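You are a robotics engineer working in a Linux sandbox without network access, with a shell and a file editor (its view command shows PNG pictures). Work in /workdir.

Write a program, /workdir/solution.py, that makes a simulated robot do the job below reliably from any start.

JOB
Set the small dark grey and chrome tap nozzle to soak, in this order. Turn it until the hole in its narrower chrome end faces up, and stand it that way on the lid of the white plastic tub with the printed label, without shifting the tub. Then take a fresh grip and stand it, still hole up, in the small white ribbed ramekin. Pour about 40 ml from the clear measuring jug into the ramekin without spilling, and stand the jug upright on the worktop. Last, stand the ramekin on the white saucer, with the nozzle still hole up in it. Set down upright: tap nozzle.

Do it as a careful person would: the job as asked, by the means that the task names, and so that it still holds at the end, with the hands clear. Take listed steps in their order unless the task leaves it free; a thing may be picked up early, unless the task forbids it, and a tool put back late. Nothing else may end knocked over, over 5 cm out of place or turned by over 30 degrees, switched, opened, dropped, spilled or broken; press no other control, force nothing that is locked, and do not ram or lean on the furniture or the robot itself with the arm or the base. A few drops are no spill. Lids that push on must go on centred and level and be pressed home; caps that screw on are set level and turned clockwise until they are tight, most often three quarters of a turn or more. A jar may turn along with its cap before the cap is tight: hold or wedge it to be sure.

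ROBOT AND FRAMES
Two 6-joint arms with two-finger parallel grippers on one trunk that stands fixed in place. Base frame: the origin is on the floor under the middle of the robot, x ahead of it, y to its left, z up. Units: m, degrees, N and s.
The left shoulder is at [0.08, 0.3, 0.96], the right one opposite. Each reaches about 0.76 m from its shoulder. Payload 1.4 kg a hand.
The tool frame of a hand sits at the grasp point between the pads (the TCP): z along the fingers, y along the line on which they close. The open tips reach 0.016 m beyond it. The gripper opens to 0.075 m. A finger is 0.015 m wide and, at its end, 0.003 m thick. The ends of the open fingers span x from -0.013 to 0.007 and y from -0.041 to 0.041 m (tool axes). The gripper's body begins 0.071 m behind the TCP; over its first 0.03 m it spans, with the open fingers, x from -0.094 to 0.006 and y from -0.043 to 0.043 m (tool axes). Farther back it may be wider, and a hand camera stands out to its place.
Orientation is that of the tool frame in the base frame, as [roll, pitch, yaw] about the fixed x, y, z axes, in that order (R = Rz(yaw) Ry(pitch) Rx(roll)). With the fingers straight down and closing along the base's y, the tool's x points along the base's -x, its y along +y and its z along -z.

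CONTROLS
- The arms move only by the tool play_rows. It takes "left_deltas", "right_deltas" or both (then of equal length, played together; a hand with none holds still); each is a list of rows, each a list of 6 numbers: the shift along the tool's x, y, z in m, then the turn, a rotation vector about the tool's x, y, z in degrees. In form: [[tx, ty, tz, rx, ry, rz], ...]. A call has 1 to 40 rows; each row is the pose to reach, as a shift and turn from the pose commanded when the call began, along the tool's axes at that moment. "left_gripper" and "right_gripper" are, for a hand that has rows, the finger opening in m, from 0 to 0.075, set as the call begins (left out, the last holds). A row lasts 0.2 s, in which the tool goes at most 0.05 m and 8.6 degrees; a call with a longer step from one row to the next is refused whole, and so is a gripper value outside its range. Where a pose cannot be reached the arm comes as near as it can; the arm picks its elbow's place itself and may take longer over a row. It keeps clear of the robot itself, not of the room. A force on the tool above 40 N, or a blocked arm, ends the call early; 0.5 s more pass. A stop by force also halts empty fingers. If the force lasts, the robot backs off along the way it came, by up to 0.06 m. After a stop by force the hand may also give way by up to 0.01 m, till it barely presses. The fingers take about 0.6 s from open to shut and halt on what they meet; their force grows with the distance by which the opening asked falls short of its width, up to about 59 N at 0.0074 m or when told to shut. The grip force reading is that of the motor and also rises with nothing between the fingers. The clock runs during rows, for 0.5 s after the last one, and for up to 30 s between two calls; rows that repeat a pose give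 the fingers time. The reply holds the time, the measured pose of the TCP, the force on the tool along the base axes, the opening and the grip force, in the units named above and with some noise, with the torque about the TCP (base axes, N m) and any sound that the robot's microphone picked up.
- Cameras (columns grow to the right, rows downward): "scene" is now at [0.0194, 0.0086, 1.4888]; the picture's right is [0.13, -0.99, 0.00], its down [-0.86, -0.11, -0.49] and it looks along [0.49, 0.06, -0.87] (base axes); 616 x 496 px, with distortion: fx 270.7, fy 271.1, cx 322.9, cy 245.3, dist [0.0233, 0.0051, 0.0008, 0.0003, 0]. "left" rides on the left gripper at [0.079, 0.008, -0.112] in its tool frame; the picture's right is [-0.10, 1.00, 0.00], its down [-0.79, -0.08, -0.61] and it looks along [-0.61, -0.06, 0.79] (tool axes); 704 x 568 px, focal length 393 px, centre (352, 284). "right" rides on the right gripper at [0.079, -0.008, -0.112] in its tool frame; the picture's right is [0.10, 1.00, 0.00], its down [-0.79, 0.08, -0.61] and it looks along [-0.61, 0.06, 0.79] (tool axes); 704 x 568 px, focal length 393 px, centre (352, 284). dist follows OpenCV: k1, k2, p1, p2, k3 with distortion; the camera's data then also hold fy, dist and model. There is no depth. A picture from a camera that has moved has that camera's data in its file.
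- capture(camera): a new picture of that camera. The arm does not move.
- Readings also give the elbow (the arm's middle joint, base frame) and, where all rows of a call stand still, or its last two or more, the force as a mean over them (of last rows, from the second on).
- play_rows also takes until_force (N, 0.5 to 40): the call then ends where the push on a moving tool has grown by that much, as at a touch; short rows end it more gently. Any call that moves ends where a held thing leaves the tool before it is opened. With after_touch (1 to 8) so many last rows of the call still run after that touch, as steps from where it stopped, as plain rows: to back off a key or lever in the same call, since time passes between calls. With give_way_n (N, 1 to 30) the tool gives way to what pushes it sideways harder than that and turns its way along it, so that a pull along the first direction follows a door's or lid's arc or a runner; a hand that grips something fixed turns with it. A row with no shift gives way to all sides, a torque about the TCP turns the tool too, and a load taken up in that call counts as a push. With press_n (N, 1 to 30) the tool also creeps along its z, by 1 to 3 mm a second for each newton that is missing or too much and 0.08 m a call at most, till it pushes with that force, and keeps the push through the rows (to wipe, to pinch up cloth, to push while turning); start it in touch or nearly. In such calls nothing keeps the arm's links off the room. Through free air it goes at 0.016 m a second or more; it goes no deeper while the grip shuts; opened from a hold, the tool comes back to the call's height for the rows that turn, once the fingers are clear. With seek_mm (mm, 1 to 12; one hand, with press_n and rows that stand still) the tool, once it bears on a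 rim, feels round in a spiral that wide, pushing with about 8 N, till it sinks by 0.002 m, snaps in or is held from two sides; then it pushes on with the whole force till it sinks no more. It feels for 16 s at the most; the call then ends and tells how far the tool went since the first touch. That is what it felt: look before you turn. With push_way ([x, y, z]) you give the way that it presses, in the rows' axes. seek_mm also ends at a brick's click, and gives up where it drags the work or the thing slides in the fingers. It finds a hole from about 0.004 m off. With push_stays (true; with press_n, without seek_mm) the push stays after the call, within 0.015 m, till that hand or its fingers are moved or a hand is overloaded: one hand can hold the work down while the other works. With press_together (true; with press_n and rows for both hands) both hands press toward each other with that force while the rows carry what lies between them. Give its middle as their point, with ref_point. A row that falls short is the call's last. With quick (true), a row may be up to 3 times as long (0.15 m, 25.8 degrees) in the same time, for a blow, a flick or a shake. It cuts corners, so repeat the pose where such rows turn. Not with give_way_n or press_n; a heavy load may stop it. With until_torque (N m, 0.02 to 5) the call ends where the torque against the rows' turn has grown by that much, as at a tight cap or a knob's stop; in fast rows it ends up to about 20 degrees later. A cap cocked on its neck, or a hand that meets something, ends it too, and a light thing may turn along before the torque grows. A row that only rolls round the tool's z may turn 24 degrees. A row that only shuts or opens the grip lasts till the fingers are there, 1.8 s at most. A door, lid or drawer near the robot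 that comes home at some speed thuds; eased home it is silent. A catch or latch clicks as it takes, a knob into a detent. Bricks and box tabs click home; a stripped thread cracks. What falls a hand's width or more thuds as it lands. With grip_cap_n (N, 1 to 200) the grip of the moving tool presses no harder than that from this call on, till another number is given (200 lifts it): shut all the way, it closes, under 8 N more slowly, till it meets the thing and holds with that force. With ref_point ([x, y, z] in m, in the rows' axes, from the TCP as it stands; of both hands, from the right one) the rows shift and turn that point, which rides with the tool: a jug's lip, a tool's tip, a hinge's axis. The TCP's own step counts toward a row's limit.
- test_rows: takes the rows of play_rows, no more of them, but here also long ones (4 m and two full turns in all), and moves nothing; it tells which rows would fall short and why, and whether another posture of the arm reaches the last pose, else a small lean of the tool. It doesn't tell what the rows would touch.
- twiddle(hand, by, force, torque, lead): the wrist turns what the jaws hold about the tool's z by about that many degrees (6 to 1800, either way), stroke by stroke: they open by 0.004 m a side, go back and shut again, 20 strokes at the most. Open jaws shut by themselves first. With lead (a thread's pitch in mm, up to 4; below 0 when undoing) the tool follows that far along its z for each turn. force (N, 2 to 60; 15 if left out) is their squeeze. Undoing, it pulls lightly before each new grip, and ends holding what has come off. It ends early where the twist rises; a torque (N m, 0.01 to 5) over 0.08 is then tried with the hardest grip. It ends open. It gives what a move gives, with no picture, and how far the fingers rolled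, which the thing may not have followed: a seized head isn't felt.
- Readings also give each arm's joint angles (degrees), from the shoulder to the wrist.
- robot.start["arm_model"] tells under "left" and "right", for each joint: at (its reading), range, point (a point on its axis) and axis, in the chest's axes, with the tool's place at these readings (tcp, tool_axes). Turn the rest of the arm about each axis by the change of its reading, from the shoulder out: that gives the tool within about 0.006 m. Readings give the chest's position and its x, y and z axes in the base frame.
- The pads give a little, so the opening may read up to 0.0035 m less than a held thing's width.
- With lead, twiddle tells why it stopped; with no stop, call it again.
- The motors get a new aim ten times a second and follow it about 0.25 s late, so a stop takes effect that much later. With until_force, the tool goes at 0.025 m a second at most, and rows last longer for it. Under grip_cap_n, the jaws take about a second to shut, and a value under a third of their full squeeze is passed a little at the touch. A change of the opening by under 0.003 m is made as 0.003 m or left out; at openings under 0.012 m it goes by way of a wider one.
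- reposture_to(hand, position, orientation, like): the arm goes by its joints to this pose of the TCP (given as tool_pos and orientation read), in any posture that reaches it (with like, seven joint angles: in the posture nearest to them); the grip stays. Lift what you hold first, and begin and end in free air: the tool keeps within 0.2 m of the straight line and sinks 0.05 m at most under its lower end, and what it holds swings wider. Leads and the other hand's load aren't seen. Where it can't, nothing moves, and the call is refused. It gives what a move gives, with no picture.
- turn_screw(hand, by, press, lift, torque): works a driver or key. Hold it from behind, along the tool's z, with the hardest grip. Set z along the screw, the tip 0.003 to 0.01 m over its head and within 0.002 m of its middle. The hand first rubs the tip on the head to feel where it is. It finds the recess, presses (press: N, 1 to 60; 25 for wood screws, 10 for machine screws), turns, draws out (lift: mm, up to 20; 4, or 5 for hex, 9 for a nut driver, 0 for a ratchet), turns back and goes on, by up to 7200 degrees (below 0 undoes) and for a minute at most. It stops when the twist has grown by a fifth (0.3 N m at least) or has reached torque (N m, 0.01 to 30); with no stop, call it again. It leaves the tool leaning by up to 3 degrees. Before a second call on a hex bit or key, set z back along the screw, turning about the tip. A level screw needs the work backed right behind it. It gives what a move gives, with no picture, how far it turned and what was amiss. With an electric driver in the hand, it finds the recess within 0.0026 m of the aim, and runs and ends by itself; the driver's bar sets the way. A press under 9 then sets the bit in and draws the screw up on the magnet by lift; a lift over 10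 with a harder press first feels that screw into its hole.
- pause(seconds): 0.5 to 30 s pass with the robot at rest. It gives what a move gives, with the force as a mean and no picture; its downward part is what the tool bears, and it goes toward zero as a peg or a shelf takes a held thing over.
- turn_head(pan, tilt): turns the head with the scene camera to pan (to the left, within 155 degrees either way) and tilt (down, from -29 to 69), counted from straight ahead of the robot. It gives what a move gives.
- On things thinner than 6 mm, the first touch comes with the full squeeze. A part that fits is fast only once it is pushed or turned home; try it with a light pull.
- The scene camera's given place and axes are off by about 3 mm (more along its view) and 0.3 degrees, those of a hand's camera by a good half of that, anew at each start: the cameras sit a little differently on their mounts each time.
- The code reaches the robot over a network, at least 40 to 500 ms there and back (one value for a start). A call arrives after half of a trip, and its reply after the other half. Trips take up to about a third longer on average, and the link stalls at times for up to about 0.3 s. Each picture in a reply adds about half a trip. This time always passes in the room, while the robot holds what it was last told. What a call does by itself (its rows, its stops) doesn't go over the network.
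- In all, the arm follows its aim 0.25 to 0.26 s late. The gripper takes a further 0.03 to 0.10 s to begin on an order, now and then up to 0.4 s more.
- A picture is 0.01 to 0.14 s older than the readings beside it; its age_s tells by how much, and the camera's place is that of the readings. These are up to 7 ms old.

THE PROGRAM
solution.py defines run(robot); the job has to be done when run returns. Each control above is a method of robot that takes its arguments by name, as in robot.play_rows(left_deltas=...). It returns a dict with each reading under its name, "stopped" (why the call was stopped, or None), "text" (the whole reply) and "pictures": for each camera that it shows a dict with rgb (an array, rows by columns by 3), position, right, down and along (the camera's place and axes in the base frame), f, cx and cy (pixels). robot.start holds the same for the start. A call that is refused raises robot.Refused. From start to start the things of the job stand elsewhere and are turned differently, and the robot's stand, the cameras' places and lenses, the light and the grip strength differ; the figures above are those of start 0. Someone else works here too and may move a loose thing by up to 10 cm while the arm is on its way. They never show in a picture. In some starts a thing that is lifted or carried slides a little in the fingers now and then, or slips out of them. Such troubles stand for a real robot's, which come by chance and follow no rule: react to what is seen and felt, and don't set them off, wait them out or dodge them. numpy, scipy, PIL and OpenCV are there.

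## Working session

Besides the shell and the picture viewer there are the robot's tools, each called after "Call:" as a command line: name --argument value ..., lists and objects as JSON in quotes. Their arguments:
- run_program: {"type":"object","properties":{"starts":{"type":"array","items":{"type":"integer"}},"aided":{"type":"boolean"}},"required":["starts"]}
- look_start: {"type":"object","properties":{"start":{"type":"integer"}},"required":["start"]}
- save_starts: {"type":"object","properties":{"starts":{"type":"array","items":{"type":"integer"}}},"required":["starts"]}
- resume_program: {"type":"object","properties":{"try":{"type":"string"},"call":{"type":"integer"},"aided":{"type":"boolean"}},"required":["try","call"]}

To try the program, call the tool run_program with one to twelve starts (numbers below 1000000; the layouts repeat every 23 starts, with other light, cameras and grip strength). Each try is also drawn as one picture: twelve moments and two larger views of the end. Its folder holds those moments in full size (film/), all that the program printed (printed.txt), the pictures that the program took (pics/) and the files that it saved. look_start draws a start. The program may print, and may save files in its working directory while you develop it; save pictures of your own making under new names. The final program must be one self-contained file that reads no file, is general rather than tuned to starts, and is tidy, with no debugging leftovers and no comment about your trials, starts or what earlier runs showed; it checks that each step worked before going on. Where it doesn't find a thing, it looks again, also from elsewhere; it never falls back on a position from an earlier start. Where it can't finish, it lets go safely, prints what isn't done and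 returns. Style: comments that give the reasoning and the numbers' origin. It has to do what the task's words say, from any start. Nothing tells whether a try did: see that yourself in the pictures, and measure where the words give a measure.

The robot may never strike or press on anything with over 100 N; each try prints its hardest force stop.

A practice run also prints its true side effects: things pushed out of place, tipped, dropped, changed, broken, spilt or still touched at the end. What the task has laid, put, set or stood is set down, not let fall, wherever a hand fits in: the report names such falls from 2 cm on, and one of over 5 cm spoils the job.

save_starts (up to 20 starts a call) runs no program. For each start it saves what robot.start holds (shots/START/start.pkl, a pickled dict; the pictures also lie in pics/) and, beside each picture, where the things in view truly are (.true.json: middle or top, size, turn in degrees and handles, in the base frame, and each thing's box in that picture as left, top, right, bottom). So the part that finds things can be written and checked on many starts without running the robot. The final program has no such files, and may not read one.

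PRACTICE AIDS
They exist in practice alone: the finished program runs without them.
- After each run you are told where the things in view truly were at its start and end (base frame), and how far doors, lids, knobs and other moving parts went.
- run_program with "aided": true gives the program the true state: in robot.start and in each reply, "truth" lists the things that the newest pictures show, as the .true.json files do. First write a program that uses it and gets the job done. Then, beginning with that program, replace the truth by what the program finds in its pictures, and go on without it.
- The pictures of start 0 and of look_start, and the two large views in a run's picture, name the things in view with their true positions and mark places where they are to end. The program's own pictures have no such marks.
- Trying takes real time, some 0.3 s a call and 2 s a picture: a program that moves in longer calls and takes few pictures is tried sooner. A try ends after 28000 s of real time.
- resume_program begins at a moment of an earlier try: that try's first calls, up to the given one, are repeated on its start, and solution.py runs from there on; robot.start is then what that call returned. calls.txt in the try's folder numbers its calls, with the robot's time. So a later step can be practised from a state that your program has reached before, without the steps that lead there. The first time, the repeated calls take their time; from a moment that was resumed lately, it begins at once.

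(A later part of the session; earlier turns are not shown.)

Call:
run_program --starts '[126,127,128,129,130,131,132,133,134,135]' --aided true

```text
start 126: the program ran to its end; ended at 544 s after 229 calls; force stops 0; side effects: none; picture: runs/030_start126/film.png
truly, at the start (base frame, m): tap nozzle middle [0.555, -0.302, 0.876], turned 159.0 degrees; tub lid middle [0.537, -0.038, 0.936], turned -77.0 degrees; ramekin top [0.416, 0.074, 0.858], turned 5.0 degrees; measuring jug middle [0.472, 0.28, 0.922], turned -160.0 degrees; ramekin middle [0.416, 0.074, 0.873], turned 5.0 degrees; right worktop top [0.72, -0.15, 0.85], turned -90.0 degrees; used saucer top [0.723, -0.094, 0.856], turned -171.0 degrees; noodle bowl middle [0.55, -0.3, 0.892], turned -90.0 degrees; mug middle [0.695, 0.42, 0.897], turned 145.0 degrees; sink plug middle [0.688, 0.533, 0.865], turned -90.0 degrees; tumbler middle [0.715, 0.325, 0.896], turned -90.0 degrees; scouring paste tub middle [0.537, -0.038, 0.896], turned -77.0 degrees; top drawer middle [0.674, 0.25, 0.734], slid to 0.0 (shut 0.0, open 0.575); teaspoon middle [0.685, 0.205, 0.857], turned -68.0 degrees; left food cupboard door middle [0.429, -0.251, 0.486], turned to 0.0 degrees (shut 0.0, open 108.0); second drawer middle [0.674, 0.25, 0.6], slid to 0.0 (shut 0.0, open 0.575)
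truly, at the end (base frame, m): tap nozzle middle [0.727, -0.097, 0.895], turned -35.0 degrees; tub lid middle [0.537, -0.038, 0.936], turned -77.0 degrees; ramekin top [0.726, -0.094, 0.866], turned 6.0 degrees; measuring jug middle [0.482, 0.3, 0.922], turned 101.0 degrees; ramekin middle [0.726, -0.094, 0.881], turned 6.0 degrees; right worktop top [0.72, -0.15, 0.85], turned -90.0 degrees; used saucer top [0.723, -0.094, 0.856], turned -171.0 degrees
truly, parts that move: top drawer slides from 0 (shut) to 575 (open) mm: 0 at the start, 0 to 0 on the way, 0 at the end; left food cupboard door turns from 0 (shut) to 108 (open) degrees: 0 at the start, 0 to 0 on the way, 0 at the end; second drawer slides from 0 (shut) to 575 (open) mm: 0 at the start, 0 to 0 on the way, 0 at the end; kettle switch turns from 0 (shut) to 14 (open) degrees: 0 at the start, 0 to 0 on the way, 0 at the end; kitchen scale tare button slides from 0 (shut) to 2 (open) mm: -0 at the start, -0 to -0 on the way, -0 at the end; kettle lid turns from 0 (shut) to 82 (open) degrees: -0 at the start, -0 to -0 on the way, -0 at the end
196 poured 44.928000000000054 jug:[0.482, 0.3, 0.922] y101 t0
229 Done.

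start 127: the program ran to its end; ended at 505 s after 235 calls; force stops 0; side effects: none; picture: runs/030_start127/film.png
truly, at the start (base frame, m): tap nozzle middle [0.555, -0.302, 0.876], turned 159.0 degrees; tub lid middle [0.499, -0.061, 0.936], turned -77.0 degrees; ramekin top [0.453, 0.073, 0.858], turned 143.0 degrees; measuring jug middle [0.446, 0.282, 0.922], turned -68.0 degrees; ramekin middle [0.453, 0.073, 0.873], turned 143.0 degrees; right worktop top [0.72, -0.15, 0.85], turned -90.0 degrees; used saucer top [0.709, -0.077, 0.856], turned -141.0 degrees; noodle bowl middle [0.55, -0.3, 0.892], turned -90.0 degrees; scouring paste tub middle [0.499, -0.061, 0.896], turned -77.0 degrees; left food cupboard door middle [0.429, -0.251, 0.486], turned to 0.0 degrees (shut 0.0, open 108.0)
truly, at the end (base frame, m): tap nozzle middle [0.712, -0.069, 0.893], turned -47.0 degrees; tub lid middle [0.499, -0.061, 0.936], turned -77.0 degrees; ramekin top [0.708, -0.076, 0.864], turned 151.0 degrees; measuring jug middle [0.449, 0.304, 0.922], turned 47.0 degrees; ramekin middle [0.708, -0.076, 0.879], turned 151.0 degrees; right worktop top [0.72, -0.15, 0.85], turned -90.0 degrees; used saucer top [0.709, -0.077, 0.856], turned -141.0 degrees
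truly, parts that move: left food cupboard door turns from 0 (shut) to 108 (open) degrees: 0 at the start, 0 to 0 on the way, 0 at the end; top drawer slides from 0 (shut) to 575 (open) mm: 0 at the start, 0 to 0 on the way, 0 at the end; kettle switch turns from 0 (shut) to 14 (open) degrees: 0 at the start, 0 to 0 on the way, 0 at the end; kitchen scale tare button slides from 0 (shut) to 2 (open) mm: -0 at the start, -0 to -0 on the way, -0 at the end; kettle lid turns from 0 (shut) to 82 (open) degrees: -0 at the start, -0 to -0 on the way, -0 at the end; second drawer slides from 0 (shut) to 575 (open) mm: 0 at the start, 0 to 0 on the way, 0 at the end
200 poured 44.928000000000054 jug:[0.449, 0.304, 0.922] y47 t0
235 Done.

start 128: the program ran to its end; ended at 549 s after 214 calls; force stops 0; side effects: none; picture: runs/030_start128/film.png
truly, at the start (base frame, m): tap nozzle middle [0.555, -0.302, 0.876], turned 159.0 degrees; tub lid middle [0.494, -0.118, 0.936], turned 167.0 degrees; ramekin top [0.546, 0.066, 0.858], turned -178.0 degrees; measuring jug middle [0.476, 0.331, 0.922], turned 161.0 degrees; ramekin middle [0.546, 0.066, 0.873], turned -178.0 degrees; right worktop top [0.72, -0.15, 0.85], turned -90.0 degrees; used saucer top [0.68, 0.0, 0.856], turned -90.0 degrees; noodle bowl middle [0.55, -0.3, 0.892], turned -90.0 degrees; scouring paste tub middle [0.494, -0.118, 0.896], turned 167.0 degrees; teaspoon middle [0.685, 0.205, 0.857], turned -68.0 degrees; top drawer middle [0.674, 0.25, 0.734], slid to 0.0 (shut 0.0, open 0.575); left food cupboard door middle [0.429, -0.251, 0.486], turned to 0.0 degrees (shut 0.0, open 108.0); tumbler middle [0.715, 0.325, 0.896], turned -90.0 degrees; mug middle [0.695, 0.42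, 0.897], turned 145.0 degrees
truly, at the end (base frame, m): tap nozzle middle [0.686, -0.002, 0.895], turned -57.0 degrees; tub lid middle [0.494, -0.118, 0.936], turned 167.0 degrees; ramekin top [0.683, -0.002, 0.866], turned -173.0 degrees; measuring jug middle [0.475, 0.331, 0.922], turned 160.0 degrees; ramekin middle [0.682, -0.002, 0.881], turned -173.0 degrees; right worktop top [0.72, -0.15, 0.85], turned -90.0 degrees; used saucer top [0.68, 0.0, 0.856], turned -90.0 degrees
truly, parts that move: top drawer slides from 0 (shut) to 575 (open) mm: 0 at the start, 0 to 0 on the way, 0 at the end; left food cupboard door turns from 0 (shut) to 108 (open) degrees: 0 at the start, 0 to 0 on the way, 0 at the end; kettle switch turns from 0 (shut) to 14 (open) degrees: 0 at the start, 0 to 0 on the way, 0 at the end; kettle lid turns from 0 (shut) to 82 (open) degrees: -0 at the start, -0 to -0 on the way, -0 at the end; kitchen scale tare button slides from 0 (shut) to 2 (open) mm: -0 at the start, -0 to -0 on the way, -0 at the end; second drawer slides from 0 (shut) to 575 (open) mm: 0 at the start, 0 to 0 on the way, 0 at the end
178 poured 40.12800000000005 jug:[0.475, 0.331, 0.922] y160 t0
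214 Done.

start 129: the program ran to its end; ended at 572 s after 276 calls; force stops 0; side effects: none; picture: runs/030_start129/film.png
truly, at the start (base frame, m): tap nozzle middle [0.555, -0.352, 0.876], turned 159.0 degrees; tub lid middle [0.486, -0.092, 0.936], turned 33.0 degrees; ramekin top [0.485, 0.031, 0.858], turned 94.0 degrees; measuring jug middle [0.489, 0.195, 0.922], turned -165.0 degrees; ramekin middle [0.485, 0.031, 0.873], turned 94.0 degrees; right worktop top [0.72, -0.2, 0.85], turned -90.0 degrees; used saucer top [0.677, -0.099, 0.856], turned 175.0 degrees; noodle bowl middle [0.55, -0.35, 0.892], turned -90.0 degrees; scouring paste tub middle [0.486, -0.092, 0.896], turned 33.0 degrees; mug middle [0.695, 0.37, 0.897], turned 145.0 degrees; tumbler middle [0.715, 0.275, 0.896], turned -90.0 degrees; top drawer middle [0.674, 0.2, 0.734], slid to 0.0 (shut 0.0, open 0.575); left food cupboard door middle [0.429, -0.301, 0.486], turned to 0.0 degrees (shut 0.0, open 108.0); teaspoon middle [0.685, 0.155, 0.857], turned -68.0 degrees; saucer middle [0.677, -0.099, 0.86], turned 175.0 degrees; sink plug middle [0.688, 0.483, 0.865], turned -90.0 degrees
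truly, at the end (base frame, m): tap nozzle middle [0.68, -0.097, 0.893], turned -67.0 degrees; tub lid middle [0.486, -0.092, 0.936], turned 33.0 degrees; ramekin top [0.678, -0.099, 0.864], turned 94.0 degrees; measuring jug middle [0.496, 0.216, 0.922], turned 114.0 degrees; ramekin middle [0.678, -0.099, 0.879], turned 94.0 degrees; right worktop top [0.72, -0.2, 0.85], turned -90.0 degrees; used saucer top [0.677, -0.099, 0.856], turned 175.0 degrees
truly, parts that move: top drawer slides from 0 (shut) to 575 (open) mm: 0 at the start, 0 to 0 on the way, 0 at the end; left food cupboard door turns from 0 (shut) to 108 (open) degrees: 0 at the start, 0 to 0 on the way, 0 at the end; kettle switch turns from 0 (shut) to 14 (open) degrees: 0 at the start, 0 to 0 on the way, 0 at the end; kettle lid turns from 0 (shut) to 82 (open) degrees: -0 at the start, -0 to -0 on the way, -0 at the end; kitchen scale tare button slides from 0 (shut) to 2 (open) mm: -0 at the start, -0 to -0 on the way, -0 at the end; electric pot heat dial turns from 210 (shut) to 0 (open) degrees: 210 at the start, 210 to 210 on the way, 210 at the end; second drawer slides from 0 (shut) to 575 (open) mm: 0 at the start, 0 to 0 on the way, 0 at the end
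210 poured 38.20800000000005 jug:[0.496, 0.216, 0.922] y114 t0
223 Trouble (stand the ramekin on the saucer): the ramekin slipped out of the right hand.
241 Trouble (stand the ramekin on the saucer): the ramekin slipped out of the right hand.
276 Done.

start 130: the program ran to its end; ended at 550 s after 231 calls; force stops 0; side effects: none; picture: runs/030_start130/film.png
truly, at the start (base frame, m): tap nozzle middle [0.555, -0.302, 0.876], turned 159.0 degrees; tub lid middle [0.464, -0.105, 0.936], turned -8.0 degrees; ramekin top [0.457, 0.028, 0.858], turned -131.0 degrees; measuring jug middle [0.477, 0.241, 0.922], turned 166.0 degrees; ramekin middle [0.457, 0.028, 0.873], turned -131.0 degrees; right worktop top [0.72, -0.15, 0.85], turned -90.0 degrees; used saucer top [0.699, -0.094, 0.856], turned -102.0 degrees; noodle bowl middle [0.55, -0.3, 0.892], turned -90.0 degrees; scouring paste tub middle [0.464, -0.105, 0.896], turned -8.0 degrees; mug middle [0.695, 0.42, 0.897], turned 145.0 degrees; sink plug middle [0.688, 0.533, 0.865], turned -90.0 degrees; tumbler middle [0.715, 0.325, 0.896], turned -90.0 degrees; top drawer middle [0.674, 0.25, 0.734], slid to 0.0 (shut 0.0, open 0.575); teaspoon middle [0.685, 0.205, 0.857], turned -68.0 degrees; left food cupboard door middle [0.429, -0.251, 0.486], turned to 0.0 degrees (shut 0.0, open 108.0); second drawer middle [0.674, 0.25, 0.6], slid to 0.0 (shut 0.0, open 0.575)
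truly, at the end (base frame, m): tap nozzle middle [0.706, -0.096, 0.896], turned -53.0 degrees; tub lid middle [0.464, -0.105, 0.936], turned -8.0 degrees; ramekin top [0.704, -0.095, 0.867], turned -130.0 degrees; measuring jug middle [0.498, 0.256, 0.922], turned 92.0 degrees; ramekin middle [0.703, -0.095, 0.882], turned -130.0 degrees; right worktop top [0.72, -0.15, 0.85], turned -90.0 degrees; used saucer top [0.699, -0.095, 0.856], turned -100.0 degrees
truly, parts that move: top drawer slides from 0 (shut) to 575 (open) mm: 0 at the start, 0 to 0 on the way, 0 at the end; left food cupboard door turns from 0 (shut) to 108 (open) degrees: 0 at the start, 0 to 0 on the way, 0 at the end; second drawer slides from 0 (shut) to 575 (open) mm: 0 at the start, 0 to 0 on the way, 0 at the end; kettle switch turns from 0 (shut) to 14 (open) degrees: 0 at the start, 0 to 0 on the way, 0 at the end; kettle lid turns from 0 (shut) to 82 (open) degrees: -0 at the start, -0 to -0 on the way, -0 at the end; kitchen scale tare button slides from 0 (shut) to 2 (open) mm: -0 at the start, -0 to -0 on the way, -0 at the end
198 poured 39.16800000000005 jug:[0.498, 0.256, 0.922] y92 t0
231 Done.

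start 131: the program ran to its end; ended at 448 s after 205 calls; force stops 0; side effects: none; picture: runs/030_start131/film.png
truly, at the start (base frame, m): tap nozzle middle [0.555, -0.202, 0.876], turned 159.0 degrees; tub lid middle [0.457, -0.028, 0.936], turned 160.0 degrees; ramekin top [0.508, 0.109, 0.858], turned 105.0 degrees; measuring jug middle [0.479, 0.277, 0.922], turned 107.0 degrees; ramekin middle [0.508, 0.109, 0.873], turned 105.0 degrees; right worktop top [0.72, -0.05, 0.85], turned -90.0 degrees; used saucer top [0.672, 0.0, 0.856], turned -15.0 degrees; noodle bowl middle [0.55, -0.2, 0.892], turned -90.0 degrees; scouring paste tub middle [0.457, -0.028, 0.896], turned 160.0 degrees; rice bowl middle [0.52, -0.61, 0.884], turned -90.0 degrees; teaspoon middle [0.685, 0.305, 0.857], turned -68.0 degrees; top drawer middle [0.674, 0.35, 0.734], slid to 0.0 (shut 0.0, open 0.575); tumbler middle [0.715, 0.425, 0.896], turned -90.0 degrees; left food cupboard door middle [0.429, -0.151, 0.486], turned to 0.0 degrees (shut 0.0, open 108.0)
truly, at the end (base frame, m): tap nozzle middle [0.673, 0.004, 0.895], turned -36.0 degrees; tub lid middle [0.457, -0.028, 0.936], turned 160.0 degrees; ramekin top [0.676, -0.001, 0.866], turned 118.0 degrees; measuring jug middle [0.475, 0.279, 0.922], turned 107.0 degrees; ramekin middle [0.675, 0.0, 0.881], turned 118.0 degrees; right worktop top [0.72, -0.05, 0.85], turned -90.0 degrees; used saucer top [0.673, 0.001, 0.856], turned -15.0 degrees
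truly, parts that move: top drawer slides from 0 (shut) to 575 (open) mm: 0 at the start, 0 to 0 on the way, 0 at the end; left food cupboard door turns from 0 (shut) to 108 (open) degrees: 0 at the start, 0 to 0 on the way, 0 at the end; kettle switch turns from 0 (shut) to 14 (open) degrees: 0 at the start, 0 to 0 on the way, 0 at the end; kettle lid turns from 0 (shut) to 82 (open) degrees: -0 at the start, -0 to -0 on the way, -0 at the end; kitchen scale tare button slides from 0 (shut) to 2 (open) mm: -0 at the start, -0 to -0 on the way, -0 at the end; second drawer slides from 0 (shut) to 575 (open) mm: 0 at the start, 0 to 0 on the way, 0 at the end
173 poured 67.96800000000007 jug:[0.475, 0.279, 0.922] y107 t0
205 Done.

start 132: the program ran to its end; ended at 546 s after 250 calls; force stops 0; side effects: none; picture: runs/030_start132/film.png
truly, at the start (base frame, m): tap nozzle middle [0.555, -0.302, 0.876], turned 159.0 degrees; tub lid middle [0.534, -0.132, 0.936], turned -153.0 degrees; ramekin top [0.423, 0.042, 0.858], turned 169.0 degrees; measuring jug middle [0.531, 0.289, 0.922], turned -89.0 degrees; ramekin middle [0.423, 0.042, 0.873], turned 169.0 degrees; right worktop top [0.72, -0.15, 0.85], turned -90.0 degrees; used saucer top [0.709, -0.055, 0.856], turned 4.0 degrees; noodle bowl middle [0.55, -0.3, 0.892], turned -90.0 degrees; scouring paste tub middle [0.534, -0.132, 0.896], turned -153.0 degrees; top drawer middle [0.674, 0.25, 0.734], slid to 0.0 (shut 0.0, open 0.575); teaspoon middle [0.685, 0.205, 0.857], turned -68.0 degrees; tumbler middle [0.715, 0.325, 0.896], turned -90.0 degrees; mug middle [0.695, 0.42, 0.897], turned 145.0 degrees; left food cupboard door middle [0.429, -0.251, 0.486], turned to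 0.0 degrees (shut 0.0, open 108.0); sink plug middle [0.688, 0.533, 0.865], turned -90.0 degrees
truly, at the end (base frame, m): tap nozzle middle [0.708, -0.059, 0.893], turned -54.0 degrees; tub lid middle [0.534, -0.132, 0.936], turned -153.0 degrees; ramekin top [0.708, -0.056, 0.864], turned 169.0 degrees; measuring jug middle [0.52, 0.321, 0.922], turned 160.0 degrees; ramekin middle [0.708, -0.056, 0.879], turned 169.0 degrees; right worktop top [0.72, -0.15, 0.85], turned -90.0 degrees; used saucer top [0.709, -0.056, 0.856], turned 4.0 degrees
truly, parts that move: top drawer slides from 0 (shut) to 575 (open) mm: 0 at the start, 0 to 0 on the way, 0 at the end; left food cupboard door turns from 0 (shut) to 108 (open) degrees: 0 at the start, 0 to 0 on the way, 0 at the end; kettle switch turns from 0 (shut) to 14 (open) degrees: 0 at the start, 0 to 0 on the way, 0 at the end; kitchen scale tare button slides from 0 (shut) to 2 (open) mm: -0 at the start, -0 to -0 on the way, -0 at the end; kettle lid turns from 0 (shut) to 82 (open) degrees: -0 at the start, -0 to -0 on the way, -0 at the end; second drawer slides from 0 (shut) to 575 (open) mm: 0 at the start, 0 to 0 on the way, 0 at the end
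217 poured 41.08800000000005 jug:[0.52, 0.321, 0.922] y160 t0
250 Done.

start 133: the program ran to its end; ended at 990 s after 426 calls; force stops 0; side effects: none; picture: runs/030_start133/film.png
truly, at the start (base frame, m): tap nozzle middle [0.505, -0.302, 0.876], turned 159.0 degrees; tub lid middle [0.438, -0.095, 0.936], turned -34.0 degrees; ramekin top [0.491, 0.096, 0.858], turned -85.0 degrees; measuring jug middle [0.431, 0.349, 0.922], turned 124.0 degrees; ramekin middle [0.491, 0.096, 0.873], turned -85.0 degrees; right worktop top [0.67, -0.15, 0.85], turned -90.0 degrees; used saucer top [0.63, 0.0, 0.856], turned -90.0 degrees; teaspoon middle [0.635, 0.205, 0.857], turned -68.0 degrees; noodle bowl middle [0.5, -0.3, 0.892], turned -90.0 degrees; top drawer middle [0.624, 0.25, 0.734], slid to 0.0 (shut 0.0, open 0.575); tumbler middle [0.665, 0.325, 0.896], turned -90.0 degrees; scouring paste tub middle [0.438, -0.095, 0.896], turned -34.0 degrees; saucer middle [0.63, 0.0, 0.86], turned -90.0 degrees; mug middle [0.645, 0.42, 0.897], turned 145.0 degrees; second drawer middle [0.624, 0.25, 0.6], slid to 0.0 (shut 0.0, open 0.575); draining tray middle [0.878, 0.26, 0.856], turned -90.0 degrees
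truly, at the end (base frame, m): tap nozzle middle [0.628, -0.003, 0.893], turned -58.0 degrees; tub lid middle [0.438, -0.095, 0.936], turned -34.0 degrees; ramekin top [0.631, -0.001, 0.864], turned -81.0 degrees; measuring jug middle [0.431, 0.351, 0.922], turned 124.0 degrees; ramekin middle [0.631, -0.001, 0.879], turned -81.0 degrees; right worktop top [0.67, -0.15, 0.85], turned -90.0 degrees; used saucer top [0.63, 0.0, 0.856], turned -90.0 degrees; scouring paste tub middle [0.438, -0.095, 0.896], turned -34.0 degrees; saucer middle [0.63, 0.0, 0.86], turned -90.0 degrees; noodle bowl middle [0.5, -0.3, 0.892], turned -90.0 degrees; teaspoon middle [0.635, 0.205, 0.857], turned -68.0 degrees; kitchen scale tare button middle [0.825, -0.129, 0.869], slid to -0.0 (shut 0.0, open 0.002); tumbler middle [0.665, 0.325, 0.896], turned -90.0 degrees; kitchen scale middle [0.915, -0.08, 0.859], turned -94.0 degrees; kettle lid middle [0.841, -0.325, 1.065], turned to -0.0 degrees (shut 0.0, open 82.0); top drawer middle [0.624, 0.25, 0.734], slid to 0.0 (shut 0.0, open 0.575)
truly, parts that move: top drawer slides from 0 (shut) to 575 (open) mm: 0 at the start, 0 to 0 on the way, 0 at the end; second drawer slides from 0 (shut) to 575 (open) mm: 0 at the start, 0 to 0 on the way, 0 at the end; left food cupboard door turns from 0 (shut) to 108 (open) degrees: 0 at the start, 0 to 0 on the way, 0 at the end; kettle switch turns from 0 (shut) to 14 (open) degrees: 0 at the start, 0 to 0 on the way, 0 at the end; kettle lid turns from 0 (shut) to 82 (open) degrees: -0 at the start, -0 to -0 on the way, -0 at the end; kitchen scale tare button slides from 0 (shut) to 2 (open) mm: -0 at the start, -0 to -0 on the way, -0 at the end; electric pot heat dial turns from 210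 (shut) to 0 (open) degrees: 210 at the start, 210 to 210 on the way, 210 at the end
181 poured 38.20800000000005 jug:[0.431, 0.351, 0.922] y124 t0
286 Trouble (check the result): can't find the nozzle.
311 Trouble (check the result): the right hand can't get a view.
387 Trouble (check the result): can't find the nozzle.
403 Trouble (check the result): no grip on the nozzle can be reached.
425 Trouble (check the result): no grip on the nozzle can be reached.
426 Not done: check the result.

start 134: the program ran to its end; ended at 498 s after 233 calls; force stops 0; side effects: none; picture: runs/030_start134/film.png
truly, at the start (base frame, m): tap nozzle middle [0.555, -0.302, 0.876], turned 159.0 degrees; tub lid middle [0.532, -0.097, 0.936], turned 102.0 degrees; ramekin top [0.52, 0.043, 0.858], turned 58.0 degrees; measuring jug middle [0.5, 0.263, 0.922], turned -60.0 degrees; ramekin middle [0.52, 0.043, 0.873], turned 58.0 degrees; right worktop top [0.72, -0.15, 0.85], turned -90.0 degrees; used saucer top [0.699, -0.057, 0.856], turned -88.0 degrees; noodle bowl middle [0.55, -0.3, 0.892], turned -90.0 degrees; scouring paste tub middle [0.532, -0.097, 0.896], turned 102.0 degrees; top drawer middle [0.674, 0.25, 0.734], slid to 0.0 (shut 0.0, open 0.575); teaspoon middle [0.685, 0.205, 0.857], turned -68.0 degrees; tumbler middle [0.715, 0.325, 0.896], turned -90.0 degrees; mug middle [0.695, 0.42, 0.897], turned 145.0 degrees; left food cupboard door middle [0.429, -0.251, 0.486], turned to 0.0 degrees (shut 0.0, open 108.0); sink plug middle [0.688, 0.533, 0.865], turned -90.0 degrees
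truly, at the end (base frame, m): tap nozzle middle [0.704, -0.052, 0.893], turned -50.0 degrees; tub lid middle [0.532, -0.097, 0.936], turned 102.0 degrees; ramekin top [0.702, -0.054, 0.864], turned 60.0 degrees; measuring jug middle [0.504, 0.283, 0.922], turned 47.0 degrees; ramekin middle [0.702, -0.054, 0.879], turned 60.0 degrees; right worktop top [0.72, -0.15, 0.85], turned -90.0 degrees; used saucer top [0.703, -0.054, 0.856], turned -88.0 degrees
truly, parts that move: top drawer slides from 0 (shut) to 575 (open) mm: 0 at the start, 0 to 0 on the way, 0 at the end; left food cupboard door turns from 0 (shut) to 108 (open) degrees: 0 at the start, 0 to 0 on the way, 0 at the end; kettle switch turns from 0 (shut) to 14 (open) degrees: 0 at the start, 0 to 0 on the way, 0 at the end; kitchen scale tare button slides from 0 (shut) to 2 (open) mm: -0 at the start, -0 to -0 on the way, -0 at the end; kettle lid turns from 0 (shut) to 82 (open) degrees: -0 at the start, -0 to -0 on the way, -0 at the end; second drawer slides from 0 (shut) to 575 (open) mm: 0 at the start, 0 to 0 on the way, 0 at the end
202 poured 43.96800000000005 jug:[0.504, 0.283, 0.922] y47 t0
233 Done.

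start 135: the program ran to its end; ended at 497 s after 234 calls; force stops 0; side effects: none; picture: runs/030_start135/film.png
truly, at the start (base frame, m): tap nozzle middle [0.555, -0.352, 0.876], turned 159.0 degrees; tub lid middle [0.462, -0.181, 0.936], turned -4.0 degrees; ramekin top [0.443, 0.022, 0.858], turned 131.0 degrees; measuring jug middle [0.522, 0.233, 0.922], turned -69.0 degrees; ramekin middle [0.443, 0.022, 0.873], turned 131.0 degrees; right worktop top [0.72, -0.2, 0.85], turned -90.0 degrees; used saucer top [0.627, -0.105, 0.856], turned 28.0 degrees; rice bowl middle [0.52, -0.76, 0.884], turned -90.0 degrees; noodle bowl middle [0.55, -0.35, 0.892], turned -90.0 degrees; mug middle [0.695, 0.37, 0.897], turned 145.0 degrees; scouring paste tub middle [0.462, -0.181, 0.896], turned -4.0 degrees; tumbler middle [0.715, 0.275, 0.896], turned -90.0 degrees; top drawer middle [0.674, 0.2, 0.734], slid to 0.0 (shut 0.0, open 0.575); teaspoon middle [0.685, 0.155, 0.857], turned -68.0 degrees; sink plug middle [0.688, 0.483, 0.865], turned -90.0 degrees; right food cupboard door middle [0.429, -0.699, 0.486], turned to 0.0 degrees (shut 0.0, open 108.0)
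truly, at the end (base frame, m): tap nozzle middle [0.627, -0.105, 0.893], turned -54.0 degrees; tub lid middle [0.462, -0.181, 0.936], turned -4.0 degrees; ramekin top [0.626, -0.106, 0.864], turned 130.0 degrees; measuring jug middle [0.525, 0.254, 0.922], turned 57.0 degrees; ramekin middle [0.626, -0.106, 0.879], turned 130.0 degrees; right worktop top [0.72, -0.2, 0.85], turned -90.0 degrees; used saucer top [0.627, -0.105, 0.856], turned 28.0 degrees
truly, parts that move: top drawer slides from 0 (shut) to 575 (open) mm: 0 at the start, 0 to 0 on the way, 0 at the end; right food cupboard door turns from 0 (shut) to 108 (open) degrees: 0 at the start, 0 to 0 on the way, 0 at the end; kettle switch turns from 0 (shut) to 14 (open) degrees: 0 at the start, 0 to 0 on the way, 0 at the end; kettle lid turns from 0 (shut) to 82 (open) degrees: -0 at the start, -0 to -0 on the way, -0 at the end; kitchen scale tare button slides from 0 (shut) to 2 (open) mm: -0 at the start, -0 to -0 on the way, -0 at the end; second drawer slides from 0 (shut) to 575 (open) mm: 0 at the start, 0 to 0 on the way, 0 at the end
202 poured 40.12800000000005 jug:[0.525, 0.254, 0.922] y57 t0
234 Done.
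```

```bash
cd /workdir && wc -l src/*.py && cat src/p8_pour.py
```

```text
   167 src/p1_geom.py
   168 src/p2_view.py
   119 src/p3_shapes.py
   293 src/p4_world.py
   200 src/p4b_find.py
   397 src/p5_motion.py
   325 src/p6_nozzle.py
   150 src/p7_jug.py
   153 src/p8_pour.py
   121 src/p9_ramekin.py
  2093 total
# ---------------------------------------------------------------- pouring

AMOUNT, ENOUGH = 40, 35  # ml; to less than the second, more is added


def watch(rig, hand, pourer, heading):
    """Put a hand's camera where it sees into the ramekin from across the jug, clear of the pour."""
    world = rig.world
    target = world.where("ramekin") + 0.035 * Z
    poses, cost = rig.vantages(hand, target, 0.24, 20 * DEG, heading + np.pi - 20 * DEG)
    comfort = rig.comfort(hand, poses, OPEN, 0.06)
    sight = target + np.linspace(0.2, 1, 12)[:, None] * (origin(poses @ world.mounts[hand]) - target)[:, None]
    comfort = np.minimum(comfort, world.room(sight, 0.04, ["ramekin", "nozzle", "worktop"]) / 0.01)
    poses, cost, comfort = poses[comfort > 0.3], cost[comfort > 0.3], comfort[comfort > 0.3]
    body = rig.body(hand, world.readings_for(hand, poses)[0], OPEN)
    for jug in pouring(landing(world, heading), heading, np.array([0, 45, 70, 85]) * DEG):
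        q = world.readings_for(pourer, jug @ HANDLE_GRIP)[0]
        comfort = np.minimum(comfort, apart(body, rig.body(pourer, q, 0.01, ("jug", inverse(HANDLE_GRIP)))) / 0.06)
    if not (comfort > 0.3).any():
        raise Trouble("no place to watch the pour from")
    rig.travel(hand, poses[np.argmin(cost + 10 * np.maximum(0.6 - comfort, 0))], gap=OPEN)
    return rig.view(hand)


def inside_ramekin(world, view):
    """A mask of what shows through the ramekin's opening, less the nozzle."""
    shown = view.free & view.cover(carry(world.pose("ramekin"), circle(RAMEKIN_INSIDE, 0.046)), -1)
    for part in NOZZLE_PARTS:
        shown &= 1 - view.cover(carry(world.pose("nozzle"), part[::4]), 2)
    return shown


def stirred(world, view, earlier):
    """Whether the ramekin's floor has changed between two pictures, as it does with the first millilitre."""
    change = np.log((blur(view.grey, 1) + 5) / (blur(earlier.grey, 1) + 5))
    floor = inside_ramekin(world, view) & view.cover(carry(world.pose("ramekin"), circle(RAMEKIN_INSIDE, 0.012)))
    exposure = np.median(change[view.cover(carry(world.pose("ramekin"), BODIES["ramekin"][::4])) > floor])
    return np.sum(np.abs(change[floor > 0] - exposure) > 0.15) > 0.04 * floor.sum()  # grain alone reaches 0.02


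def water_in(world, view, wet):
    """The water in the ramekin in ml. It is bluish, which makes a step in colour on the far inner wall."""
    ramekin = world.where("ramekin")
    around = azimuth_of(ramekin - origin(view.pose)) + np.arange(-70, 71, 2) * DEG
    heights = np.arange(0.008, 0.04, 0.00025)  # from the floor up
    uv = view.project(ramekin + RAMEKIN_INSIDE * level(around) + heights[:, None, None] * Z)
    red, _, blue = np.moveaxis(sample(view.rgb, uv) + 5, -1, 0)
    shown = sample(inside_ramekin(world, view).astype(np.float32), uv) > 0.99
    window = np.repeat([1, -1], 16) / 16  # 4 mm below a height less 4 mm above it
    steps = sliding_window_view(np.log(blue / red), 32, 0) @ window
    valid = sliding_window_view(shown, 32, 0).all(-1)
    response = (steps * valid).sum(1) / np.maximum(valid.sum(1), 6)
    # The floor's edge makes a step too, so the highest good one counts. A dry wall gives up to 0.014.
    least = max(0.02 if wet else 0.032, 0.7 * response.max())
    found = np.flatnonzero((response > least) & (response == maximum_filter1d(response, 17)))
    if DEBUG: view.debug = heights[response.argmax() + 16] * 1e3, response.max(), heights[found + 16] * 1e3
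    # From height to amount by a line through amounts that were poured out and measured.
    return max(heights[found[-1] + 16] - 0.0118, 0) * 3840 if len(found) else 0.0


def line_up(rig, hand, eye):
    """Bring the jug beside the ramekin, under the other hand's eye. Returns the azimuth to pour toward."""
    world = rig.world

    def still_there(view):
        if not spot(rig, view, "ramekin"):
            survey(rig, ["ramekin"])
            return False
        return np.linalg.norm(world.where("ramekin") - before) < 0.015

    for _ in range(4):
        before = world.where("ramekin")
        heading, comfort = plan_pour(rig, hand, inverse(rig.held[hand][1]))
        if comfort < 0.1:
            raise Trouble("the jug can't reach the ramekin")
        if still_there(watch(rig, eye, hand, heading)):
            rig.lift(hand, CARRIED)
            rig.ferry(hand, pouring(landing(world, heading), heading, 0.0))
            if still_there(rig.view(eye)):
                return heading
    raise Trouble("can't get the jug and the ramekin together")


def pour(rig, hand, eye):
    """Tilt the jug step by step till the ramekin holds the amount."""
    world = rig.world
    heading = line_up(rig, hand, eye)
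    place, target, tilt = world.where("ramekin"), landing(world, heading), DRY_TILT
    running = False

    def tool_at(tilts):
        return pouring(target, heading, tilts) @ inverse(rig.held[hand][1])

    def gauge(earlier=None):
        """Take a picture; learn from it how much water has run, and whether the lip is still in its place."""
        nonlocal running
        if rig.gap(hand) < rig.taken[hand].width - 0.001:  # the bar's edges are rounded
            raise Trouble("the jug's handle has slid to the fingertips")
        view = rig.view(eye)
        if not world.see(view, "nozzle").get("ramekin") or np.linalg.norm(world.where("ramekin") - place) > 0.008:
            raise Trouble("lost sight of the ramekin")
        running = running or earlier is not None and stirred(world, view, earlier)
        reading = water_in(world, view, running or world.water > 0)
        world.water = reading if earlier is None else max(reading, world.water)  # ripples may spoil a reading
        # Only a clear slide counts, and only as a shift: a scatter in the tilt would upset the flow.
        rig.check_hold(hand, view, LIP, least=0.006, enough=0.45)
        return view

    try:
        rig.follow(hand, tool_at(np.linspace(0, tilt, 10)))
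        rig.check_hold(hand, rig.view(eye))
        rig.settle(hand, tool_at(tilt))
        view = gauge()
        if DEBUG: print('   dry', view.debug, JUGERR(rig))
        # A degree of tilt lifts about 15 ml above the lip. That runs off as over a weir, at 0.05 ml/s
        # times its amount to the power of 1.5. A halt takes about as long as from one picture to the
        # next, so the last rise is to come once more.
        fine = 0.5
        while world.water < ENOUGH and tilt < 85 * DEG:
            rise = flow = 0.0
            while world.water + rise < AMOUNT - 0.5 and tilt < 85 * DEG:
                before, time = world.water, rig.readings["time"]
                on_its_way = (flow / 0.05) ** (2 / 3)
                tilt += np.clip((AMOUNT + 4 - before - on_its_way) / 15, 0, fine if running or before else 1) * DEG
                rig.follow(hand, tool_at([tilt]), GENTLE)
                view = gauge(view)
                rise = np.clip(world.water - before, 0, 8)  # more is a level that has just begun to show
                flow = rise / (rig.readings["time"] - time)
                if DEBUG and running: print(f"   t{time:.1f} tilt {tilt / DEG:.1f} {world.water:.1f} ml flow {flow:.1f}", view.debug)
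            rig.follow(hand, tool_at([tilt - 5 * DEG]))
            view, fine = gauge(), 0.15  # the old tilt alone will bring what the halt held back
            if DEBUG: print('   halt', world.water)
    finally:
        if hand in rig.held:
            if DEBUG: print('   end', JUGERR(rig))
            rig.follow(hand, tool_at(np.linspace(angle_between(rig.load(hand)[:3, 2], Z), 0, 15)[1:]))


def fill_ramekin(rig):
    """Pour the amount into the ramekin, and stand the jug where it was."""
    world, hand, eye = rig.world, "left", "right"
    if world.water < ENOUGH:
        keep_nozzle_up(rig)
        rig.park(eye)
        take_jug(rig, hand)
        pour(rig, hand, eye)
        put_back(rig, hand)
    rig.park(eye)
    sight_jug(rig, hand)  # only an upright jug shows its rim as a level ring
    rig.park(hand)
    if DEBUG: print('poured', world.water, SHOW('jug'))
    if world.water < ENOUGH:
        raise Trouble(f"the ramekin holds only {world.water:.0f} ml")
```

```bash
cd /workdir && cat src/p9_ramekin.py && cat harness.py ed.py e0.py
```

```text
# ---------------------------------------------------------------- the ramekin

OVER_SAUCER = 0.034  # clears the saucer's rim by 1.4 cm


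def plan_ramekin(rig, hand, way):
    """A pinch on the ramekin's wall (it is wider than the jaws open), and its pose on the saucer.

    Returns their merit, the grip, and that pose from the saucer's seat.
    """
    world = rig.world
    ramekin, middle = world.pose("ramekin"), seat(world, "saucer")
    around = np.arange(-180, 180, 3) * DEG
    pitch = np.array([30, 40, 48, 53, 57, 60]) * DEG  # beyond these the camera would touch the worktop
    grips = wall_grip(0.042, 0.046, around, way, pitch[:, None], 0.015)

    def comfort(poses, ignore, wanted):
        return rig.comfort(hand, poses, WALL_GAP, wanted, ["ramekin", *ignore])

    tools = ramekin @ grips
    take = np.minimum(comfort(raised_by([0, 0.045], tools[:, :, None]), ["nozzle"], 0.012).min(-1),
                      comfort(tools, [], 0.006) + 0.3)  # the nozzle leaves little room
    # The saucer may be at the very end of the arm's reach. Only then may the ramekin stay a little
    # short of its middle, where it rests on the edge of the well.
    short = np.array([0, 0.004, 0.008])
    places = shift(-short[:, None] * level(azimuth_of(middle - arm_base(hand)))) @ shift(-origin(ramekin)) @ ramekin
    tools = shift(middle) @ places @ grips[:, :, None]
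    put = comfort(raised_by([0, 0.028], tools[..., None, :, :]), ["nozzle"], 0.015).min(-1)
    put = np.where(short > 0, np.minimum(put, 0.3 - 15 * short), put)
    turns = wrap(around - around[:, None])
    both = np.minimum(take[:, :, None], put.max(-1)[:, None])
    merit = both - 0.1 * np.abs(turns) - 0.3 * pitch[:, None, None]
    k, a, b = np.unravel_index(np.argmax(merit), merit.shape)
    if both[k, a, b] < 0.1:
        return -np.inf, None, None
    place = places[put[k, b].argmax()] @ spin(Z, turns[a, b])
    path, cost = rig.route(hand, ("ramekin", inverse(grips[k, a])), raised_by(OVER_SAUCER, ramekin),
                           shift(world.where("saucer") + OVER_SAUCER * Z) @ place, ["ramekin", "nozzle", "saucer"])
    if DEBUG: print(f"ramekin {hand} {way} p{pitch[k] / DEG:.0f} turn {turns[a, b] / DEG:.0f} take {take[k, a]:.2f} put {put[k, b].max():.2f} short {short[put[k, b].argmax()]} cost {cost:.0f} top {(path @ inverse(grips[k, a]))[:, 2, 3].max() - WORKTOP:.3f} room {rig.room(hand, world.readings_for(hand, path)[0], .01, ('ramekin', inverse(grips[k, a])), ['ramekin', 'nozzle', 'saucer', 'worktop']).min():.3f} ease {world.ease(hand, path).min() / DEG:.1f}")
    return merit[k, a, b] - cost / 400, grips[k, a], place


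def stand_ramekin(rig):
    """Carry the ramekin to the saucer, with whichever hand has the better way."""
    world = rig.world
    visit(rig, "right", "saucer", 0.3, 35 * DEG)
    view = keep_nozzle_up(rig)
    if DEBUG: print('volume', water_in(world, view, True), view.debug)
    plans = [(*plan_ramekin(rig, hand, way), hand) for hand in SIDE for way in (-1, 1)]
    merit, grip, place, hand = max(plans, key=lambda plan: plan[0])
    if not np.isfinite(merit):
        raise Trouble("no grip on the ramekin reaches to the saucer")
    rig.park(OTHER[hand])
    if hand == "left":
        visit(rig, hand, "saucer", 0.3, 35 * DEG)
        visit(rig, hand, "ramekin")
    reach_for(rig, hand, "ramekin", grip, WALL_GAP, raised_by)
    rig.take(hand, "ramekin", (0.004, 0.012), 200)
    del world.floor["nozzle"]  # it rides along
    rig.lift(hand, OVER_SAUCER)
    rig.ferry(hand, shift(world.where("saucer") + OVER_SAUCER * Z) @ place, ["saucer"])
    if not in_place(rig, hand, "saucer"):
        raise Trouble("the saucer is not where it was")
    rig.check_hold(hand, rig.view(hand), np.zeros(3), enough=SEEN)  # the well is only 2 mm wider than the foot
    rig.set_down(hand, shift(seat(world, "saucer")) @ place, seat(world, "saucer")[2])
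    if DEBUG: print('left', SHOW('ramekin', 'saucer', 'nozzle'))


def check_result(rig):
    """Look the finished job over with the hands clear."""
    world = rig.world
    rig.park("left")
    view = keep_nozzle_up(rig)
    if DEBUG: print('volume', water_in(world, view, True), view.debug, (world.where("ramekin") - world.where("saucer")) * 1e3)
    if np.linalg.norm(world.where("ramekin") - seat(world, "saucer")) > 0.02:
        stand_ramekin(rig)
        raise Trouble("the ramekin had to be stood on the saucer again")
    rig.park("right")


# ---------------------------------------------------------------- the job

STEPS = [
    ("find the things", prepare),
    ("stand the nozzle hole up on the tub's lid", lambda rig: stand_nozzle(rig, "tub")),
    ("stand the nozzle in the ramekin", lambda rig: stand_nozzle(rig, "ramekin")),
    ("pour 40 ml into the ramekin and stand the jug up", fill_ramekin),
    ("stand the ramekin on the saucer", stand_ramekin),
    ("check the result", check_result),
]
TRIES = 5


def let_go(rig):
    """After trouble, set down whatever is held and take the hands off things."""
    for hand in SIDE:
        for _ in range(3):
            try:
                if hand in rig.held:
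                    put_back(rig, hand)
                elif not rig.parked(hand):
                    rig.withdraw(hand)
                break
            except (Trouble, rig.robot.Refused) as trouble:
                print(f"Trouble in letting go: {trouble}.")


def run(robot):
    rig = Rig(robot)
    for number, (text, step) in enumerate(STEPS):
        for _ in range(TRIES):
            try:
                step(rig)
                break
            except (Trouble, robot.Refused) as trouble:
                print(f"Trouble ({text}): {trouble}.")
                let_go(rig)
        else:
            print("Not done: " + "; ".join(text for text, _ in STEPS[number:]) + ".")
            return
    print("Done.")
# ---- development harness (not part of the final program)
import pickle, traceback, builtins
np.set_printoptions(precision=4,suppress=True,linewidth=200)
DEBUG=True
class Logged:
    def __init__(s,robot): s.r=robot; s.start=robot.start; s.Refused=robot.Refused; s.log=[('start',{},s.strip(robot.start))]; s.last=dict(robot.start); s.notes=[]; s.rig=None
    def strip(s,r):
        r=dict(r); r.pop('text',None)
        if r.get('pictures'): r['pictures']={c:{k:v for k,v in p.items() if k!='rgb'} for c,p in r['pictures'].items()}
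        return r
    def __getattr__(s,name):
        def f(**kw):
            st=pickle.dumps({k:(v.__dict__ if k=='world' else {h:tuple(t) for h,t in v.items()} if k=='taken' else v) for k,v in s.rig.__dict__.items() if k not in('robot','readings','first_view')}) if s.rig else None
            r=getattr(s.r,name)(**kw); s.log.append((name,kw,{**s.strip(r),'state':st})); s.last.update(r); return r
        return f
    def tru(s,name,src=None):
        t=[x for x in (src or s.last).get('truth',[]) if x['name']==name and (name=='used saucer' or 'centre' in x)]
        return t[0] if t else None
    def show(s,*names):
        names=[{'nozzle':'tap nozzle','tub':'tub lid','jug':'measuring jug','bowl':'noodle bowl'}.get(n,n) for n in names]
        return ' '.join(f"{n.split()[-1]}:{t['centre']} y{t['yaw']:.0f} t{t['tilt']}" for n in names for t in [s.tru(n)] if t)
_init=Rig.__init__
def _new(self,robot): _init(self,robot); robot.rig=self
Rig.__init__=_new
def restored(L,run,call):
    log=pickle.load(open(f'/workdir/runs/{run}/log.pkl','rb'))[0]; rig=Rig.__new__(Rig); st=pickle.loads(log[call+1][2]['state'])
    rig.world=World.__new__(World); rig.world.water=0.; rig.world.__dict__.update(st.pop('world')); rig.__dict__.update(st); rig.robot=L; rig.readings={}; rig.taken={h:Taken(*t) for h,t in st.get('taken',{}).items()}
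    for _,_,r in log[:call+1]: rig.readings.update(r)
    if log[call+1][0]=='play_rows':
        for h in SIDE:
            if h+'_deltas' in log[call+1][1]:
                d=np.array(log[call+1][1][h+'_deltas'][-1]); rig.aim[h]=backward(h,forward(h,rig.aim[h])[0]@inverse(shift(d[:3])@turn(d[3:]*DEG)))[0]
    L.log[:]=log[:call+1]; L.last={**rig.readings,**L.last}; rig.readings.pop('state',None); L.rig=rig; return rig
def logged(job):
    def run(robot):
        global SHOW,print,LOG
        LOG=L=Logged(robot); SHOW=L.show; dbg=open('dbg.txt','w')
        def print(*a):
            builtins.print(len(L.log)-1,*a,file=dbg,flush=True)
            if str(a[0])[:4] in('Trou','Done','Not ','pour','!'): builtins.print(len(L.log)-1,*a)
        try: job(L)
        except Exception: traceback.print_exc(file=__import__('sys').stdout)
        finally: pickle.dump((L.log,L.notes),open('log.pkl','wb'))
    return run
def JUGERR(rig):
    E=rig.load('left'); t=LOG.tru('measuring jug'); r=LOG.tru('ramekin'); c=origin(E@shift([.0145,0,.0725]))
    if not t or not r: return ''
    return f"jug true-est {((t['centre']-c-(r['centre']-rig.world.where('ramekin'))*[1,1,0])*1e3).round(0)} tilt {t['tilt']} est {angle_between(E[:3,2],Z)/DEG:.1f}"
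def steps(rig,a,b):
    for text,step in STEPS[a:b]:
        for _ in range(3):
            try: step(rig); print('!',text,'ok'); break
            except Trouble as t: print('Trouble',t); let_go(rig)
        else: return
def drop(L,rig,h,gap=.05,away=None):
    L.play_rows(**{h+'_deltas':[[0]*6]*3,h+'_gripper':gap})
    if away: held=rig.held.pop(h); rig.withdraw(h,away); rig.held[h]=held
    try: rig.grip(h,0.0)
    except Trouble as t: print('!',t,SHOW('nozzle','jug','ramekin'))
    let_go(rig)
def sub(f,a,b,n=1):
    f={'G':'src/p1_geom.py','V':'src/p2_view.py','S':'src/p3_shapes.py','W':'src/p4_world.py','F':'src/p4b_find.py','M':'src/p5_motion.py','N':'src/p6_nozzle.py','J':'src/p7_jug.py','P':'src/p8_pour.py','R':'src/p9_ramekin.py'}.get(f,f)
    s=open(f).read(); assert s.count(a)>=1,(f,a); assert n==0 or s.count(a)==n,(f,a,s.count(a)); open(f,'w').write(s.replace(a,b))
run=logged(run)
```

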